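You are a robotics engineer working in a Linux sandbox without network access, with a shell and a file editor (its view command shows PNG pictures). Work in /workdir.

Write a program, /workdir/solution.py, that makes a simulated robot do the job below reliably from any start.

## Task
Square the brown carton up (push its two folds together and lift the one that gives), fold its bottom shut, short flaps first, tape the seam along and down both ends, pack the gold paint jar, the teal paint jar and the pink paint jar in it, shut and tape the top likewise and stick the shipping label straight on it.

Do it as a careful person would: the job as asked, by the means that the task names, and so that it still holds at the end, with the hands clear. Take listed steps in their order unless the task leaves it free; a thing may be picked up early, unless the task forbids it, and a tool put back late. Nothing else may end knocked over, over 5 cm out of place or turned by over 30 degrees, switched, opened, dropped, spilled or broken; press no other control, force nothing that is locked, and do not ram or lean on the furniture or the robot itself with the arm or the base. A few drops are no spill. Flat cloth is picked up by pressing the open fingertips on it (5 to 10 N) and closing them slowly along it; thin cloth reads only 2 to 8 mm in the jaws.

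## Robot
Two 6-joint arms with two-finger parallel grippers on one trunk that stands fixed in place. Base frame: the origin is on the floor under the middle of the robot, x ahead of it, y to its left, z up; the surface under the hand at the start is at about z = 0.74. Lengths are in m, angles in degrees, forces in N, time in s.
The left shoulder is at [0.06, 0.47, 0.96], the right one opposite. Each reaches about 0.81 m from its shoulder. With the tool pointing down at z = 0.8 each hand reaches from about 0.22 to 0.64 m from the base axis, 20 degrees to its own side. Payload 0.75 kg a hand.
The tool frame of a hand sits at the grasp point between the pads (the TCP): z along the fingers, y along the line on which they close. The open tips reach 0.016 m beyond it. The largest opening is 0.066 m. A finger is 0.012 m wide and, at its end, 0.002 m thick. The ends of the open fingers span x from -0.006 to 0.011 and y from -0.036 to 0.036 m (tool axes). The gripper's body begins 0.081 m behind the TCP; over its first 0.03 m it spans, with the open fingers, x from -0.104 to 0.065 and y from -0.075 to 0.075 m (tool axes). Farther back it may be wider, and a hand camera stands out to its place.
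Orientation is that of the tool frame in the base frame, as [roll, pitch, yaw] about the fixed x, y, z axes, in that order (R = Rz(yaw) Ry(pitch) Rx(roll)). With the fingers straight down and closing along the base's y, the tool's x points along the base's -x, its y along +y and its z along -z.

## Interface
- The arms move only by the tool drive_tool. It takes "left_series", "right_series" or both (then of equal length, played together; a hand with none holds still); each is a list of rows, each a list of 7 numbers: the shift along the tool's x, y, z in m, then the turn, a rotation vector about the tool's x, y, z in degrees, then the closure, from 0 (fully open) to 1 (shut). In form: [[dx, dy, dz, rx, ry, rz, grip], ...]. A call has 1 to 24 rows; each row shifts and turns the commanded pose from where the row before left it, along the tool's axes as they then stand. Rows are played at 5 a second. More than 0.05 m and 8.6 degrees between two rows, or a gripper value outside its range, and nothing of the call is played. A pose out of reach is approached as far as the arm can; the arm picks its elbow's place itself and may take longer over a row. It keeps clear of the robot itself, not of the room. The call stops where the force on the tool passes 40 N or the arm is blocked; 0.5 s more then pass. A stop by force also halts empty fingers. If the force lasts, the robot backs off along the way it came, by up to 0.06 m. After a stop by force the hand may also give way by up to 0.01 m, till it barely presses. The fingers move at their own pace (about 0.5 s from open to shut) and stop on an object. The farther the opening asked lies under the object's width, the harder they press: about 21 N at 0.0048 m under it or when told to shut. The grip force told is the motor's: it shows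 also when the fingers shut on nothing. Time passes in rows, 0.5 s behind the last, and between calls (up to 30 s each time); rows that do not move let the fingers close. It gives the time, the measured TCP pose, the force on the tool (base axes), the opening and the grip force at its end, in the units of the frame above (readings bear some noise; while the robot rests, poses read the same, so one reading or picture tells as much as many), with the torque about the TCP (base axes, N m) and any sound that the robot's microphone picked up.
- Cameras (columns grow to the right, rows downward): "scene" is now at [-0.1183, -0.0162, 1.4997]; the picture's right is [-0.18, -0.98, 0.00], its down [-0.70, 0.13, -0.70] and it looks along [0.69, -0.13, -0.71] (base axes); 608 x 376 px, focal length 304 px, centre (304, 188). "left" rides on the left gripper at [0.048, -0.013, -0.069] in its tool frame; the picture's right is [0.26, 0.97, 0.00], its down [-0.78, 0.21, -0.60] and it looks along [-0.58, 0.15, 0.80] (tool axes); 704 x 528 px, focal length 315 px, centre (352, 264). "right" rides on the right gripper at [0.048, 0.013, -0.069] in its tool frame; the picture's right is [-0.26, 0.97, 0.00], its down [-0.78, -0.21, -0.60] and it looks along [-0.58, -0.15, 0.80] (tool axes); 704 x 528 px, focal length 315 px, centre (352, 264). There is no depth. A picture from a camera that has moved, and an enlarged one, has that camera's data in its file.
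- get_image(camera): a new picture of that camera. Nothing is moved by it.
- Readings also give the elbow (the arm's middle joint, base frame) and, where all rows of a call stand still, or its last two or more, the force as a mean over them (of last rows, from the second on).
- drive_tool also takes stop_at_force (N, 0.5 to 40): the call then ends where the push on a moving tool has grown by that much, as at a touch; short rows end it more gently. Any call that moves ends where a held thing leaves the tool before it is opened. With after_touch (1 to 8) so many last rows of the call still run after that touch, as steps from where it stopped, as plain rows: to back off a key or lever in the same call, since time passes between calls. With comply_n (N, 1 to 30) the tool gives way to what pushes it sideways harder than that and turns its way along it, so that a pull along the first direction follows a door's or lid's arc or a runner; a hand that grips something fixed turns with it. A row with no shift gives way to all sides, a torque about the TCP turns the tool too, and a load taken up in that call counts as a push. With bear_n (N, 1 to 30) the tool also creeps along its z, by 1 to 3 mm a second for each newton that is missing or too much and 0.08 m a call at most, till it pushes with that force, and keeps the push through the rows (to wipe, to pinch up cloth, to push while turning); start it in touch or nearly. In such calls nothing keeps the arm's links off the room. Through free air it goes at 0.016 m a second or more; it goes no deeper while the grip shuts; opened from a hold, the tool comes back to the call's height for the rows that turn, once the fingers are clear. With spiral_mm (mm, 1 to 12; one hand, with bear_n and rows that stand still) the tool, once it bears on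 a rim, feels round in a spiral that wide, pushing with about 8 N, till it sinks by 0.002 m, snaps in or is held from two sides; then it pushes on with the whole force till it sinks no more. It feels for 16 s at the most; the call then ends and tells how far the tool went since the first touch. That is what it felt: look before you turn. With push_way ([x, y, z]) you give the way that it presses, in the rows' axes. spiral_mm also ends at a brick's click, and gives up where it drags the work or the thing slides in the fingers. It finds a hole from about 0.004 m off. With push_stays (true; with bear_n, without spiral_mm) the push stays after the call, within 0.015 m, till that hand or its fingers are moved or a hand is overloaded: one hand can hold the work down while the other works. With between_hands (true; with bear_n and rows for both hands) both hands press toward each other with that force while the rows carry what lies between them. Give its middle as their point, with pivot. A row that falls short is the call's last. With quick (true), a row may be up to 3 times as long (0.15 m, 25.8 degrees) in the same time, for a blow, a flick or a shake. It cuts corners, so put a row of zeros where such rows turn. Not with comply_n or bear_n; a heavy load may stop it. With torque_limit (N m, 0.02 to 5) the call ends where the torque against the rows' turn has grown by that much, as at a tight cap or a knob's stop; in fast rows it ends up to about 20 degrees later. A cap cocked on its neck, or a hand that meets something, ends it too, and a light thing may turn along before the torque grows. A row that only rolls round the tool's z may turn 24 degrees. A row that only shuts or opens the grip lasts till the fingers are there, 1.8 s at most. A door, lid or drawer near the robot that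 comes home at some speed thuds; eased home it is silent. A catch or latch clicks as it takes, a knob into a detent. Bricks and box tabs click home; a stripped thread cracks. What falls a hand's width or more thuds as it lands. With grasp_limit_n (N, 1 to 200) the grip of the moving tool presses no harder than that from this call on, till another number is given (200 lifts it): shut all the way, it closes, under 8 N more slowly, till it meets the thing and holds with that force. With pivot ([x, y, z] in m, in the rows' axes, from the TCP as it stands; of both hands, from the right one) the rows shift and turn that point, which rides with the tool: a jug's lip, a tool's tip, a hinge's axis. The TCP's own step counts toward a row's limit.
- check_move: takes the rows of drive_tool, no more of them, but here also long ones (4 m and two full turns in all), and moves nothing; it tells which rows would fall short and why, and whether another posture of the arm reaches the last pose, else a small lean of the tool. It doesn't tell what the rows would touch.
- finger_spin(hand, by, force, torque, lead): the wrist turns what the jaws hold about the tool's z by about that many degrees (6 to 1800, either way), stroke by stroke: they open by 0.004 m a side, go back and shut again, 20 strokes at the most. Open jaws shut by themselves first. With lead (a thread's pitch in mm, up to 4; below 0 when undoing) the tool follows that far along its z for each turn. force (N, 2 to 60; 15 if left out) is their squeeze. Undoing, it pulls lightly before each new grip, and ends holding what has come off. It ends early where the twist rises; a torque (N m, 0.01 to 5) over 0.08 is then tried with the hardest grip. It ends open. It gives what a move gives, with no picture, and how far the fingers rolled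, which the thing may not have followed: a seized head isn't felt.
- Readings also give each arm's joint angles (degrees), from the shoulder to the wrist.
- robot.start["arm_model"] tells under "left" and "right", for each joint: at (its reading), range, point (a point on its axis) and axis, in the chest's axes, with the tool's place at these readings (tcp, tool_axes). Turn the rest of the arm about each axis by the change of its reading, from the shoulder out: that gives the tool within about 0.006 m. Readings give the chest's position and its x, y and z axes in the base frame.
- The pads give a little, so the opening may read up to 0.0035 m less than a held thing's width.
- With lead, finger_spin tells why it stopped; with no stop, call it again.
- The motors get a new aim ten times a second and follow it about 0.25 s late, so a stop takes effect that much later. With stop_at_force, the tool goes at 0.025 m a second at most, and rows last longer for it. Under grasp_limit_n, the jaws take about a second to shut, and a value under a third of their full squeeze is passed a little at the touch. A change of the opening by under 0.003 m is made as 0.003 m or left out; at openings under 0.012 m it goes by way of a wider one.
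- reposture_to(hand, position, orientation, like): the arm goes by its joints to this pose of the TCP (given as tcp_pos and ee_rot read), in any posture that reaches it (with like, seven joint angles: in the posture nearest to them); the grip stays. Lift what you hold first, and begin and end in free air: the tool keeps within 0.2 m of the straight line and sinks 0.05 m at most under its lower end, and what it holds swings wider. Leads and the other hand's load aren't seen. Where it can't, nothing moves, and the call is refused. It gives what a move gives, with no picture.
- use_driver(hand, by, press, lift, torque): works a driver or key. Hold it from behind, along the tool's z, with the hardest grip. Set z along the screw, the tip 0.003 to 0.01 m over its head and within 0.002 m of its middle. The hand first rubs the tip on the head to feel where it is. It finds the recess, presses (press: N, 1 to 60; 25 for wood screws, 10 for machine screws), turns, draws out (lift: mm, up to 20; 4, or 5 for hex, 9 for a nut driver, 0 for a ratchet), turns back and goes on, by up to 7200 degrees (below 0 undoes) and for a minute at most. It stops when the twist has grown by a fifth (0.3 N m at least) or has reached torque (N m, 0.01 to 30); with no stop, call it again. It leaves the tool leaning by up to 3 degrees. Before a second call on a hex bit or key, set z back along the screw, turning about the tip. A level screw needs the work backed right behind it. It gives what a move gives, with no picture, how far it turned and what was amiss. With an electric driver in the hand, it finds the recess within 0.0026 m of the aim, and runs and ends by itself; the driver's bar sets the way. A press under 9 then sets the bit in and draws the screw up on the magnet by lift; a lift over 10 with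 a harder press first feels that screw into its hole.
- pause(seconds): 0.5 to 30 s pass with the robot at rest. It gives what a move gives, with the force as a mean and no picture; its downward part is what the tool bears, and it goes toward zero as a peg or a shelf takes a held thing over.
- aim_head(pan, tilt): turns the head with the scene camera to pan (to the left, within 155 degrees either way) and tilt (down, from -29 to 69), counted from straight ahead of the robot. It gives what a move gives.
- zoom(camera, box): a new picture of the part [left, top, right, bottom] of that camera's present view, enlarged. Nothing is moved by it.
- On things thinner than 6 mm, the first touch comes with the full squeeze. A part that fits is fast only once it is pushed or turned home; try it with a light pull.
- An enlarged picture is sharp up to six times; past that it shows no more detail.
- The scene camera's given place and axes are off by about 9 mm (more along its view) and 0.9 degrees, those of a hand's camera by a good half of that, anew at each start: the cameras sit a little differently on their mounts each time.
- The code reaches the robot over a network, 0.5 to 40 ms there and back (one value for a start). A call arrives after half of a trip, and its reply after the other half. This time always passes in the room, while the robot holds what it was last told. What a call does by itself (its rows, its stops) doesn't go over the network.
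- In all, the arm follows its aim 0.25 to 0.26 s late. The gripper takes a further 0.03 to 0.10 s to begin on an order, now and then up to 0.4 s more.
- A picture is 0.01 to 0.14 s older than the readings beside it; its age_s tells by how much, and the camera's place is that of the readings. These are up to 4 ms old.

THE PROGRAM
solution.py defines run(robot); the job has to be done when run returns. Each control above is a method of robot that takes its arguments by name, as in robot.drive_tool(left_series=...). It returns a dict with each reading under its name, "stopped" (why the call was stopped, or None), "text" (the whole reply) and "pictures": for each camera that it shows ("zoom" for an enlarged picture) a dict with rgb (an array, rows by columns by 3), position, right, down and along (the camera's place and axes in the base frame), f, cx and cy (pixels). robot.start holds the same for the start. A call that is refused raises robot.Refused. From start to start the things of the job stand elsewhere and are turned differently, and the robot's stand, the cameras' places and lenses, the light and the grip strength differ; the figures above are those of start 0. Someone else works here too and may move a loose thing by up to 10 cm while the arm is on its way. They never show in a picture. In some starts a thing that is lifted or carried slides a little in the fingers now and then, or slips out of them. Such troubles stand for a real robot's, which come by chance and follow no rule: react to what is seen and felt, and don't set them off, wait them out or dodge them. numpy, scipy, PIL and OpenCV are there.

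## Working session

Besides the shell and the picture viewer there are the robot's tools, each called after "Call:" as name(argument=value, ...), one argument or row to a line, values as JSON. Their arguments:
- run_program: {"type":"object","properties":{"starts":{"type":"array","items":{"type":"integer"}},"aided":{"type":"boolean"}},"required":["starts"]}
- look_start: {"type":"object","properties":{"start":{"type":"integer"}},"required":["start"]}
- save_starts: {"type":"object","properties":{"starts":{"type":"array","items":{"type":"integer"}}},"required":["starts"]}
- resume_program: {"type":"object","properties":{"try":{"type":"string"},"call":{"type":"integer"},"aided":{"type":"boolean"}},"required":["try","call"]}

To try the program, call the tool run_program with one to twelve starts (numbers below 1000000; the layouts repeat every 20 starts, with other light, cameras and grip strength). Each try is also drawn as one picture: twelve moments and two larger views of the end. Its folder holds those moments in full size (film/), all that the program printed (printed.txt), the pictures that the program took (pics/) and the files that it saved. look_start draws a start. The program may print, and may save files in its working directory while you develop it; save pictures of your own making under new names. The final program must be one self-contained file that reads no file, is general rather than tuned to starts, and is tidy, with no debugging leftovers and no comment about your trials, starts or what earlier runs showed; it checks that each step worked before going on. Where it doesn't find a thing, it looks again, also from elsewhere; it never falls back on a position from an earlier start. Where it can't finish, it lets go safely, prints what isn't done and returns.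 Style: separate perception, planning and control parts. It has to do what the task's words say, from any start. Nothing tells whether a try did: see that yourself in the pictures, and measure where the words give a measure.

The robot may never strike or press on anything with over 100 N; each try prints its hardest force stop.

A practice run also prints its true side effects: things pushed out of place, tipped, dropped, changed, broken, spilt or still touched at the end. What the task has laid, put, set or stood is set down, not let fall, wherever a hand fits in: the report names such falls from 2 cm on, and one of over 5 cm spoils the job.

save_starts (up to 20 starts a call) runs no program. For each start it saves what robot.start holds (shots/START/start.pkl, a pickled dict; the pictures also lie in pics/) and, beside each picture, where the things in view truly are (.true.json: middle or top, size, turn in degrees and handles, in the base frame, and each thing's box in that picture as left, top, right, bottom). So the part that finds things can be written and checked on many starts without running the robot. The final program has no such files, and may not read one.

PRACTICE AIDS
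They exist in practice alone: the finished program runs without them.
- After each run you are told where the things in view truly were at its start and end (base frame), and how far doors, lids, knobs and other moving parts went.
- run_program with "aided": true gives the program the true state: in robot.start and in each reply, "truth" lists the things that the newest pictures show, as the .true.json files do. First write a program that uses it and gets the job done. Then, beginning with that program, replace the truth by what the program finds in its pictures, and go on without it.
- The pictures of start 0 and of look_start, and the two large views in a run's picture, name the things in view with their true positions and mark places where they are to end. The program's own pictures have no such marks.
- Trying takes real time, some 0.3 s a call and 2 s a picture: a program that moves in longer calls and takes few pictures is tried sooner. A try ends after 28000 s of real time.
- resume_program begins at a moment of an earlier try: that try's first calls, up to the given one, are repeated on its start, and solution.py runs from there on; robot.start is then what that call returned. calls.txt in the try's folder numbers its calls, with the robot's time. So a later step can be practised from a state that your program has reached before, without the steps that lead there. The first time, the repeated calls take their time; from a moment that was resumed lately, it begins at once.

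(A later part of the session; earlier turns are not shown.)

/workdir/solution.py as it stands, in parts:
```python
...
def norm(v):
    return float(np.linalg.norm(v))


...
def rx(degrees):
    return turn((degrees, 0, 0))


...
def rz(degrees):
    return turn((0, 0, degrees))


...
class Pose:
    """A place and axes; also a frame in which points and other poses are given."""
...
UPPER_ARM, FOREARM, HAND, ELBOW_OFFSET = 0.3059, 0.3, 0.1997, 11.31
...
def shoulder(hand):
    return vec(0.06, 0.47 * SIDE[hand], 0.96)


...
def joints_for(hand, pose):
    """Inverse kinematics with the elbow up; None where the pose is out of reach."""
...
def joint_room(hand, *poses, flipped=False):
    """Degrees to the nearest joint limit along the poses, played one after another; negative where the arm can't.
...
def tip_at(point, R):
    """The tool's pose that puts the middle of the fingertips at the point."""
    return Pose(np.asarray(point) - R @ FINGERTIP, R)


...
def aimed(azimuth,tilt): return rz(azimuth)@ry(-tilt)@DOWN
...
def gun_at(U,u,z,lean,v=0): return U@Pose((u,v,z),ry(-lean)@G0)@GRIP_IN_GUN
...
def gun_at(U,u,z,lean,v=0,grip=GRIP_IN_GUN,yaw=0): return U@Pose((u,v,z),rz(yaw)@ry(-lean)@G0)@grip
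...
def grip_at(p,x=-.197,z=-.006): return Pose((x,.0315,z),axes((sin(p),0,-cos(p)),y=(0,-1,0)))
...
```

View /workdir/v/a.png

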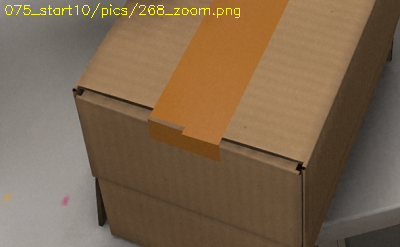

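```bash
cd /workdir
cat > /tmp/s.py <<'E'
import runpy,itertools
S=runpy.run_path('/workdir/solution.py'); globals().update({k:v for k,v in S.items() if not k.startswith('__')})
def reach(h,P): return norm(P@(0,0,-HAND)-shoulder(h))
for p,gx in ((65,-.218),(72,-.22),(80,-.222)):
    g=grip_at(p,gx,-.004); res=[]
    for xc,yc,psi in itertools.product((.32,.35,.38),(-.2,-.17,-.14,-.11),(-15,-25,-35,-45)):
        U=Pose((xc,yc,.912),rz(psi))
        P=[gun_at(U,*q,grip=g) for q in ((.145,-.03,0),(.11,-.03,0),(.12,.035,5),(.1,.03,8),(0,0,8),(-.1,.025,8),(-.125,.03,30),(-.12,-.03,60))]
        r=max(reach('right',x) for x in P)
        if r>.6: continue
        J=np.array([joints_for('right',x) for x in P]); room=max(joint_room('right',*P,flipped=f) for f in(0,1))
        l=[next((t for t in range(20,80,2) if reach('left',tip_at(U@(-.04,0,-.01),aimed(psi-12,t)))<.585),99)]
        l.append(round(reach('left',tip_at(U@(0,.05,-.01),U.R@rx(-45)@aimed(0,10))),3))
        corner=min((U@(a,b,0))[0] for a in(-.114,.114) for b in(-.08,.08))
        res.append((round(room),round(r,3),xc,yc,psi,l,round(corner,3)))
    print(p); [print('  ',x) for x in sorted(res,reverse=True) if x[5][0]<56 and x[0]>3 and x[6]>.2][:0]
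E
python3 /tmp/s.py | head -60
```

```text
65
   (35, 0.57, 0.38, -0.2, -25, [50, 0.609], np.float64(0.243))
   (34, 0.579, 0.38, -0.17, -25, [38, 0.586], np.float64(0.243))
   (33, 0.577, 0.35, -0.17, -15, [44, 0.542], np.float64(0.219))
   (32, 0.589, 0.38, -0.14, -25, [30, 0.564], np.float64(0.243))
   (32, 0.559, 0.35, -0.17, -25, [36, 0.568], np.float64(0.213))
   (32, 0.55, 0.35, -0.2, -25, [46, 0.592], np.float64(0.213))
   (31, 0.587, 0.35, -0.14, -15, [32, 0.519], np.float64(0.219))
   (31, 0.569, 0.35, -0.14, -25, [26, 0.545], np.float64(0.213))
   (30, 0.581, 0.35, -0.11, -25, [20, 0.522], np.float64(0.213))
   (29, 0.552, 0.38, -0.2, -35, [42, 0.64], np.float64(0.241))
   (27, 0.561, 0.38, -0.17, -35, [34, 0.617], np.float64(0.241))
   (26, 0.599, 0.35, -0.11, -15, [22, 0.495], np.float64(0.219))
   (26, 0.597, 0.38, -0.17, -15, [48, 0.56], np.float64(0.249))
   (26, 0.533, 0.35, -0.2, -35, [40, 0.621], np.float64(0.211))
   (25, 0.6, 0.38, -0.11, -25, [22, 0.542], np.float64(0.243))
   (25, 0.57, 0.38, -0.14, -35, [26, 0.595], np.float64(0.241))
   (24, 0.541, 0.35, -0.17, -35, [30, 0.598], np.float64(0.211))
   (22, 0.581, 0.38, -0.11, -35, [20, 0.574], np.float64(0.241))
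   (22, 0.557, 0.35, -0.14, -35, [22, 0.575], np.float64(0.211))
   (20, 0.554, 0.38, -0.2, -45, [40, 0.673], np.float64(0.243))
   (19, 0.585, 0.35, -0.11, -35, [20, 0.553], np.float64(0.211))
   (17, 0.583, 0.38, -0.17, -45, [32, 0.65], np.float64(0.243))
   (17, 0.558, 0.35, -0.2, -45, [36, 0.654], np.float64(0.213))
   (14, 0.587, 0.35, -0.17, -45, [28, 0.631], np.float64(0.213))
72
   (26, 0.569, 0.35, -0.2, -25, [46, 0.592], np.float64(0.213))
   (25, 0.579, 0.35, -0.17, -25, [36, 0.568], np.float64(0.213))
   (24, 0.59, 0.35, -0.14, -25, [26, 0.545], np.float64(0.213))
   (24, 0.589, 0.38, -0.2, -25, [50, 0.609], np.float64(0.243))
   (22, 0.573, 0.38, -0.2, -35, [42, 0.64], np.float64(0.241))
   (21, 0.599, 0.38, -0.17, -25, [38, 0.586], np.float64(0.243))
   (21, 0.595, 0.35, -0.17, -15, [44, 0.542], np.float64(0.219))
   (20, 0.582, 0.38, -0.17, -35, [34, 0.617], np.float64(0.241))
   (19, 0.554, 0.35, -0.2, -35, [40, 0.621], np.float64(0.211))
   (17, 0.592, 0.38, -0.14, -35, [26, 0.595], np.float64(0.241))
   (17, 0.563, 0.35, -0.17, -35, [30, 0.598], np.float64(0.211))
   (13, 0.58, 0.35, -0.14, -35, [22, 0.575], np.float64(0.211))
   (12, 0.577, 0.38, -0.2, -45, [40, 0.673], np.float64(0.243))
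   (9, 0.58, 0.35, -0.2, -45, [36, 0.654], np.float64(0.213))
80
   (17, 0.59, 0.35, -0.2, -25, [46, 0.592], np.float64(0.213))
   (14, 0.596, 0.38, -0.2, -35, [42, 0.64], np.float64(0.241))
   (11, 0.576, 0.35, -0.2, -35, [40, 0.621], np.float64(0.211))
   (7, 0.586, 0.35, -0.17, -35, [30, 0.598], np.float64(0.211))
```

```bash
cd /workdir && ls && wc -l src/* dev/* tools/*
```

```text
__pycache__
dev
log.txt
pics
runs
shots
solution.py
src
start0
tools
v
  183 src/a_geom.py
  153 src/b_control.py
   57 src/z_dev.py
  201 dev/common.py
  123 dev/lib.py
   35 dev/opening.py
   24 dev/run.py
   17 dev/x.py
    2 tools/b.sh
   19 tools/common.py
   35 tools/dry.py
   21 tools/fr.py
    2 tools/last.sh
   10 tools/layouts.py
    4 tools/m.sh
   17 tools/mont.py
    3 tools/s.sh
    3 tools/show.sh
  909 total
```

```bash
cd /workdir && cat src/a_geom.py src/b_control.py src/z_dev.py
```

```text
import cv2
import numpy as np
from scipy import ndimage, optimize
from scipy.spatial.transform import Rotation

# =====================================================================================================
# Geometry
# =====================================================================================================

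UP = np.array([0.0, 0.0, 1.0])


def vec(*parts):
    return np.array(parts, float)


def sin(degrees):
    return np.sin(np.radians(degrees))


def cos(degrees):
    return np.cos(np.radians(degrees))


def atan(y, x):
    return np.degrees(np.arctan2(y, x))


def norm(v):
    return float(np.linalg.norm(v))


def unit(v):
    return np.asarray(v, float) / norm(v)


def wrap(degrees, period=360):
    return (degrees + period / 2) % period - period / 2


def turn(rotation_vector):
    """Rotation matrix of a rotation vector in degrees."""
    return Rotation.from_rotvec(np.radians(rotation_vector)).as_matrix()


def turn_of(matrix):
    return np.degrees(Rotation.from_matrix(matrix).as_rotvec())


def rx(degrees):
    return turn((degrees, 0, 0))


def ry(degrees):
    return turn((0, degrees, 0))


def rz(degrees):
    return turn((0, 0, degrees))


def axes(z, y=None, x=None):
    """Axes with the given z, and with y or x as near to the given one as that allows."""
    z = unit(z)
    if y is None:
        y = np.cross(z, x)
    x = unit(np.cross(y, z))
    return np.column_stack([x, np.cross(z, x), z])


class Pose:
    """A place and axes; also a frame in which points and other poses are given."""

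    def __init__(self, p, R=np.eye(3)):
        self.p, self.R = np.array(p, float), np.array(R, float)

    def __matmul__(self, other):
        if isinstance(other, Pose):
            return Pose(self @ other.p, self.R @ other.R)
        return self.p + np.asarray(other, float) @ self.R.T

    def inverse(self):
        return Pose(-self.R.T @ self.p, self.R.T)

    def shifted(self, *shift):
        return Pose(self.p + np.ravel(shift), self.R)

    def toward(self, other, share):
        return Pose(self.p + share * (other.p - self.p), self.R @ turn(share * turn_of(self.R.T @ other.R)))

    @property
    def yaw(self):
        return atan(self.R[1, 0], self.R[0, 0])


# ----- the arms ---------------------------------------------------------------------------------------

HANDS = ("left", "right")
SIDE = {"left": 1, "right": -1}
UPPER_ARM, FOREARM, HAND, ELBOW_OFFSET = 0.3059, 0.3, 0.1997, 11.31
JOINT_RANGE = np.array([[-175, 175], [-104, 70], [2, 178], [-175, 175], [-105, 126], [-175, 175]], float)


def shoulder(hand):
    return vec(0.06, 0.47 * SIDE[hand], 0.96)


def tool_at(hand, joints):
    """Forward kinematics."""
    swing, lift, elbow, twist, bend, roll = joints
    s = -SIDE[hand]
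    forearm = rz(s * swing) @ ry(lift + elbow - 90)
    wrist = shoulder(hand) + rz(s * swing) @ ry(lift + ELBOW_OFFSET) @ UP * UPPER_ARM + forearm[:, 0] * FOREARM
    R = forearm @ rx(s * twist) @ ry(bend) @ rx(s * roll) @ ry(90)
    return Pose(wrist + R[:, 2] * HAND, R)


def joints_for(hand, pose):
    """Inverse kinematics with the elbow up; None where the pose is out of reach."""
    s = -SIDE[hand]
    wrist = pose.p - pose.R[:, 2] * HAND - shoulder(hand)
    swing, out, reach = atan(wrist[1], wrist[0]), norm(wrist[:2]), norm(wrist)
    if not 0.05 < reach < UPPER_ARM + FOREARM - 1e-4:
        return None
    inner = np.degrees(np.arccos((UPPER_ARM ** 2 + reach ** 2 - FOREARM ** 2) / (2 * UPPER_ARM * reach)))
    lean = atan(out, wrist[2]) - inner
    pitch = atan(UPPER_ARM * cos(lean) - wrist[2], out - UPPER_ARM * sin(lean))
    M = (rz(swing) @ ry(pitch)).T @ pose.R @ ry(-90)
    bend = np.degrees(np.arccos(np.clip(M[0, 0], -1, 1)))
    lift = lean - ELBOW_OFFSET
    return vec(s * swing, lift, pitch + 90 - lift, s * atan(M[1, 0], -M[2, 0]), bend, s * atan(M[0, 1], M[0, 2]))


def within_reach(hand, pose):
    """The pose itself, or the nearest one with the same axes that the arm reaches."""
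    wrist = pose @ (0, 0, -HAND) - shoulder(hand)
    return pose.shifted(-unit(wrist) * max(0.0, norm(wrist) - (UPPER_ARM + FOREARM - 0.006)))


def flip_wrist(joints):
    """The other posture of the wrist for the same pose."""
    return wrap(joints * vec(1, 1, 1, 1, -1, 1) + vec(0, 0, 0, 180, 0, 180))


def between(poses, step=0.02, swing=5.0):
    """The poses with more of them in between."""
    path = [poses[0]]
    for first, second in zip(poses, poses[1:]):
        way = first.inverse() @ second
        count = int(np.ceil(max(norm(way.p) / step, norm(turn_of(way.R)) / swing, 1e-9)))
        path += [first.toward(second, (k + 1) / count) for k in range(count)]
    return path


def wrist_travel(hand, first, second):
    """Degrees that the forearm would twist between two poses at its fastest pace; it whirls near a straight wrist."""
    twists = [joints_for(hand, within_reach(hand, first.toward(second, k / 4)))[3] for k in range(5)]
    return 4 * np.abs(wrap(np.diff(twists), 180)).max()


def joint_room(hand, *poses, flipped=False):
    """Degrees to the nearest joint limit along the poses, played one after another; negative where the arm can't.

    The wrist has two postures for each pose, and keeps the one that it begins in.
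    """
    room, last = 180.0, None
    for pose in between(poses):
        joints = joints_for(hand, pose)
        if joints is None:
            return -99.0
        joints = flip_wrist(joints) if flipped else joints
        last = joints if last is None else last + wrap(joints - last)
        room = min(room, np.minimum(last - JOINT_RANGE[:, 0], JOINT_RANGE[:, 1] - last).min())
    return float(room)


def posture_for(hand, pose, *path):
    """Joints for the pose from which the path can be played, with the forearm twisted little if that will do."""
    poses = [within_reach(hand, each) for each in (pose, *path)]
    joints = joints_for(hand, poses[0])
    options = [(min(joint_room(hand, *poses, flipped=flipped), 20) - abs(option[3]) / 30, option)
               for flipped, option in ((False, joints), (True, flip_wrist(joints)))]
    return max(options, key=lambda scored: scored[0])[1]
# =====================================================================================================
# Control
# =====================================================================================================

OPEN, SHUT = 0.0, 1.0
FULL_OPENING = 0.066
FINGERTIP = vec(0.002, 0, 0.016)
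EASING = (0.015, 0.006, 0.002)


class Trouble(Exception):
    """A step did not work."""


def closure(opening):
    return 1 - opening / FULL_OPENING


def tip_at(point, R):
    """The tool's pose that puts the middle of the fingertips at the point."""
    return Pose(np.asarray(point) - R @ FINGERTIP, R)


class Arm:
    """Turns wanted poses into rows. Each joint is led by its friction and its sag, so that it gets there."""

    def __init__(self, name, pose, grip):
        self.name, self.grip, self.trim = name, grip, np.zeros(6)
        self.restart(pose)

    def restart(self, pose):
        self.want = self.sent = pose
        self.joints, self.way = joints_for(self.name, within_reach(self.name, pose)), np.zeros(6)

    def led(self, pose):
        """What to ask for so that the tool comes to rest at the pose."""
        joints = joints_for(self.name, within_reach(self.name, pose))
        out = norm((pose @ (0, 0, -0.1) - shoulder(self.name))[:2])
        friction = vec(0.14, 0.12 + 2.1 * out, 0.46, 0.18, 0.25, 0.2)
        sag = vec(0, 3.35 * out - 0.27, 0.42, 0, 0, 0)
        return tool_at(self.name, joints + self.way * friction - sag - self.trim)

    def row_to(self, pose, grip):
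        joints = joints_for(self.name, within_reach(self.name, pose))
        self.way = np.clip(self.way + wrap(joints - self.joints) / 0.15, -1, 1)
        step = self.sent.inverse() @ self.led(pose)
        shift, rotation = step.p, turn_of(step.R)
        share = min(1, 0.049 / max(norm(shift), 1e-9), 8.5 / max(norm(rotation), 1e-9))
        self.sent = self.sent @ Pose(share * shift, turn(share * rotation))
        self.want, self.joints, self.grip = pose, joints, grip
        return [float(x) for x in (*(share * shift), *(share * rotation), grip)]

    def learn_trim(self, measured):
        joints = joints_for(self.name, within_reach(self.name, measured))
        self.trim = np.clip(self.trim + 0.8 * wrap(joints - self.joints), -2.5, 2.5)
        self.joints = joints


class Control:
    """Moves the hands through poses in the base frame."""

    def __init__(self, robot):
        self.robot, self.reading, self.sounds = robot, robot.start, []
        self.arms = {hand: Arm(hand, self.pose(hand), OPEN) for hand in HANDS}

    def call(self, name, **arguments):
        reply = getattr(self.robot, name)(**arguments)
        if "left_tcp_pos" in reply:
            self.reading = reply
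        for line in reply["text"].splitlines():
            if line.startswith("heard:"):
                self.sounds += line[6:].replace(",", " ").split()
        return reply

    def pose(self, hand):
        R = Rotation.from_euler("xyz", self.reading[hand + "_ee_rot"], degrees=True).as_matrix()
        return Pose(self.reading[hand + "_tcp_pos"], R)

    def want(self, hand):
        return self.arms[hand].want

    def opening(self, hand):
        return self.reading[hand + "_width"]

    def move(self, step=0.03, swing=6.0, ease=True, **arguments):
        """left, right: a pose, a closure or a list of these; both lists are played together, entry by entry.

        Other arguments go to drive_tool. Tells whether the move ran to its end.
        """
        paths = {hand: arguments.pop(hand) for hand in HANDS if hand in arguments}
        paths = {hand: path if isinstance(path, list) else [path] for hand, path in paths.items()}
        now = {hand: (self.want(hand), self.arms[hand].grip) for hand in paths}
        rows, last = [], max(map(len, paths.values())) - 1
        for index in range(last + 1):
            goal, count, size = {}, 1, 0
            for hand, path in paths.items():
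                entry, (pose, grip) = path[min(index, len(path) - 1)], now[hand]
                goal[hand] = (entry, grip) if isinstance(entry, Pose) else (pose, entry)
                way = pose.inverse() @ goal[hand][0]
                count = max(count, int(np.ceil(max(norm(way.p) / step, norm(turn_of(way.R)) / swing) - 1e-6)))
                size = max(size, norm(way.p) + 0.003 * norm(turn_of(way.R)))
                count = max(count, int(np.ceil(wrist_travel(hand, pose, goal[hand][0]) / 9)))
            shares = [(k + 1) / count for k in range(count)]
            if index == last and ease:
                shares[-1:] = [1 - left / size for left in EASING if left < 0.7 * size / count] + [1]
            rows += [{hand: (now[hand][0].toward(pose, share), grip) for hand, (pose, grip) in goal.items()}
                     for share in shares]
            now = goal
        for first in range(0, len(rows), 24):
            series = {hand + "_series": [self.arms[hand].row_to(*row[hand]) for row in rows[first:first + 24]]
                      for hand in paths}
            reply = self.call("drive_tool", **series, **arguments)
            for hand in paths:
                arm = self.arms[hand]
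                if reply["stopped"]:
                    arm.restart(self.pose(hand))
                elif f"{hand} hand out of reach" in reply["text"]:
                    arm.want, arm.sent = self.pose(hand), arm.led(self.pose(hand))
            if reply["stopped"]:
                return False
        return True

    def settle(self, *hands, tolerance=0.003, rounds=2):
        """In free air: takes out what is left between the wanted and the read pose."""
        for _ in range(rounds):
            off = [hand for hand in hands if norm(self.pose(hand).p - self.want(hand).p) > tolerance]
            if not off:
                return
            for hand in off:
                self.arms[hand].learn_trim(self.pose(hand))
            self.move(**{hand: self.want(hand) for hand in off})

    def reposture(self, hand, pose, *path):
        """Goes by the joints to the pose, in a posture from which the path can be played."""
        like = np.insert(posture_for(hand, pose, *path), 2, 0)
        pose = within_reach(hand, pose)
        orientation = Rotation.from_matrix(pose.R).as_euler("xyz", degrees=True)
        self.call("reposture_to", hand=hand, position=pose.p.tolist(), orientation=orientation.tolist(),
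                  like=like.tolist())
        self.arms[hand].restart(pose)

    def joints(self, hand):
        """The joints of the wanted pose, in the posture that the arm is in."""
        read = np.delete(self.reading[hand + "_joint angles"], 2)
        joints = joints_for(hand, within_reach(hand, self.want(hand)))
        return min((joints, flip_wrist(joints)), key=lambda option: norm(wrap(option - read)))

    def glide(self, hand, pose, *path, **arguments):
        """Goes to the pose with the joints turning evenly, into a posture from which the path can be played."""
        first, last = self.joints(hand), posture_for(hand, pose, *path)
        count = int(np.ceil(np.abs(last - first).max() / 5 + 1e-9))
        way = [tool_at(hand, first + (last - first) * (k + 1) / count) for k in range(count - 1)]
        return self.move(**{hand: way + [pose]}, **arguments)

# ---------------- development harness (not part of the final program) ----------------
import pickle, os, json, time, traceback
np.set_printoptions(precision=4, suppress=True, linewidth=200)
_LOG = open('log.txt', 'w')
def log(*a): print(*a, file=_LOG, flush=True)
class Spy:
    """wraps robot: counts calls, keeps truth, logs"""
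    def __init__(s, robot):
        s._r = robot; s.start = robot.start; s.Refused = robot.Refused; s.n = 0; s.T = {}; s.fresh = {}; s.c = None; s.upd(robot.start); s.tag = ''
    def upd(s, r):
        if r.get('truth'):
            s.fresh = {t['name']: t for t in r['truth']}; s.T.update(s.fresh)
    def __getattr__(s, name):
        def f(**kw):
            r = getattr(s._r, name)(**kw); s.n += 1; s.upd(r)
            if name in ('drive_tool', 'reposture_to') and s.c is not None:
                for h in HANDS:
                    if h + '_series' in kw:
                        p = np.array(r[h + '_tcp_pos']); w = s.c.want(h); R = Rotation.from_euler('xyz', r[h + '_ee_rot'], degrees=True).as_matrix()
                        log(f"#{s.n} t={r['time_s']} {h[0]} p={np.round(p,3)} e={np.round((p-w.p)*1000).astype(int)} r={np.round(turn_of(R@w.R.T)).astype(int)} F={np.round(r[h+'_ft_force']).astype(int)} w={r[h+'_width']} g={r[h+'_gripper_force']:.0f} room={joint_room(h,w):.0f}")
                extra = [l for l in r['text'].split('\n') if 'joints allow' not in l and 'stops so far' not in l and 'mean force' not in l and l.split(':')[0].replace('left_','').replace('right_','') not in ('stopped','time_s','tcp_pos','ee_rot','ft_force','ft_torque','width','gripper_force','joint angles','elbow','chest position','chest axes','head pan, tilt')]
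                if r['stopped'] or any(extra): log('   !!', r['stopped'], extra)
            elif 'heard' in r.get('text',''): log(f'   !! ({name} #{s.n})',[l for l in r['text'].split('\n') if 'heard' in l])
            return r
        return f
    def carton(s, tag=''):
        o = []; fl = []
        for n, t in s.fresh.items():
            if n == 'brown carton': o.insert(0, f"C{t['centre']} yaw{t['yaw']} tilt{t['tilt']}")
            elif n.startswith('brown carton') and 'now' in t:
                k = ''.join(w[0] for w in n.split()[2:])
                if abs(t['now']) > .7: fl.append(k + f"={t['now']:.0f}")
            elif n != 'brown carton inside' and n.startswith('brown carton') or 'tape' in n and 'gun' not in n: o.append(str(t))
        log('   TRUTH', tag, ' '.join(o + sorted(fl)))
def project(p, X):
    d = np.asarray(X, float) - p['position']; z = d @ p['along']
    return np.stack([p['cx'] + p['f'] * (d @ p['right']) / z, p['cy'] + p['f'] * (d @ p['down']) / z], -1)
class Dev:
    def __init__(s, robot, state=None):
        s.spy = Spy(robot); s.c = Control(s.spy); s.spy.c = s.c; s.view = robot.start['pictures'].get('scene'); s.v = {}
        if state:
            d = pickle.load(open(state, 'rb')); s.spy.n = d['n']; s.view = d['view']; s.v = d['v']; s.spy.T = {**d['T'], **s.spy.T}
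            for h in HANDS:
                a = s.c.arms[h]
                for k, v in d['arms'][h].items(): setattr(a, k, Pose(*v) if k in ('want', 'sent') else v)
    def save(s, name):
        arms = {h: {k: ((v.p, v.R) if isinstance(v, Pose) else v) for k, v in vars(a).items()} for h, a in s.c.arms.items()}
        view = {k: v for k, v in s.view.items() if k != 'rgb'}
        pickle.dump(dict(j={h: np.delete(s.c.reading[h + '_joint angles'], 2) for h in HANDS}, n=s.spy.n, view=view, v=s.v, arms=arms, T=s.spy.T), open(f'st_{name}.pkl', 'wb')); log(f'=== saved {name} at call {s.spy.n}')
    def aim(s, pan, tilt):
        s.c.call('aim_head', pan=pan, tilt=tilt); s.view = s.pic('scene')
    def pic(s, cam): return s.c.call('get_image', camera=cam)['pictures'][cam]
    def zoom(s, X, half):
        p = s.view; u, v = project(p, X); w = half * p['f'] / ((np.asarray(X) - p['position']) @ p['along']); H, W = 376, 608; hh = w * H / W
        u = np.clip(u, w, W - w); v = np.clip(v, hh, H - hh)
        return s.c.call('zoom', camera='scene', box=[int(u - w), int(v - hh), int(u + w), int(v + hh)])['pictures']['zoom']
```

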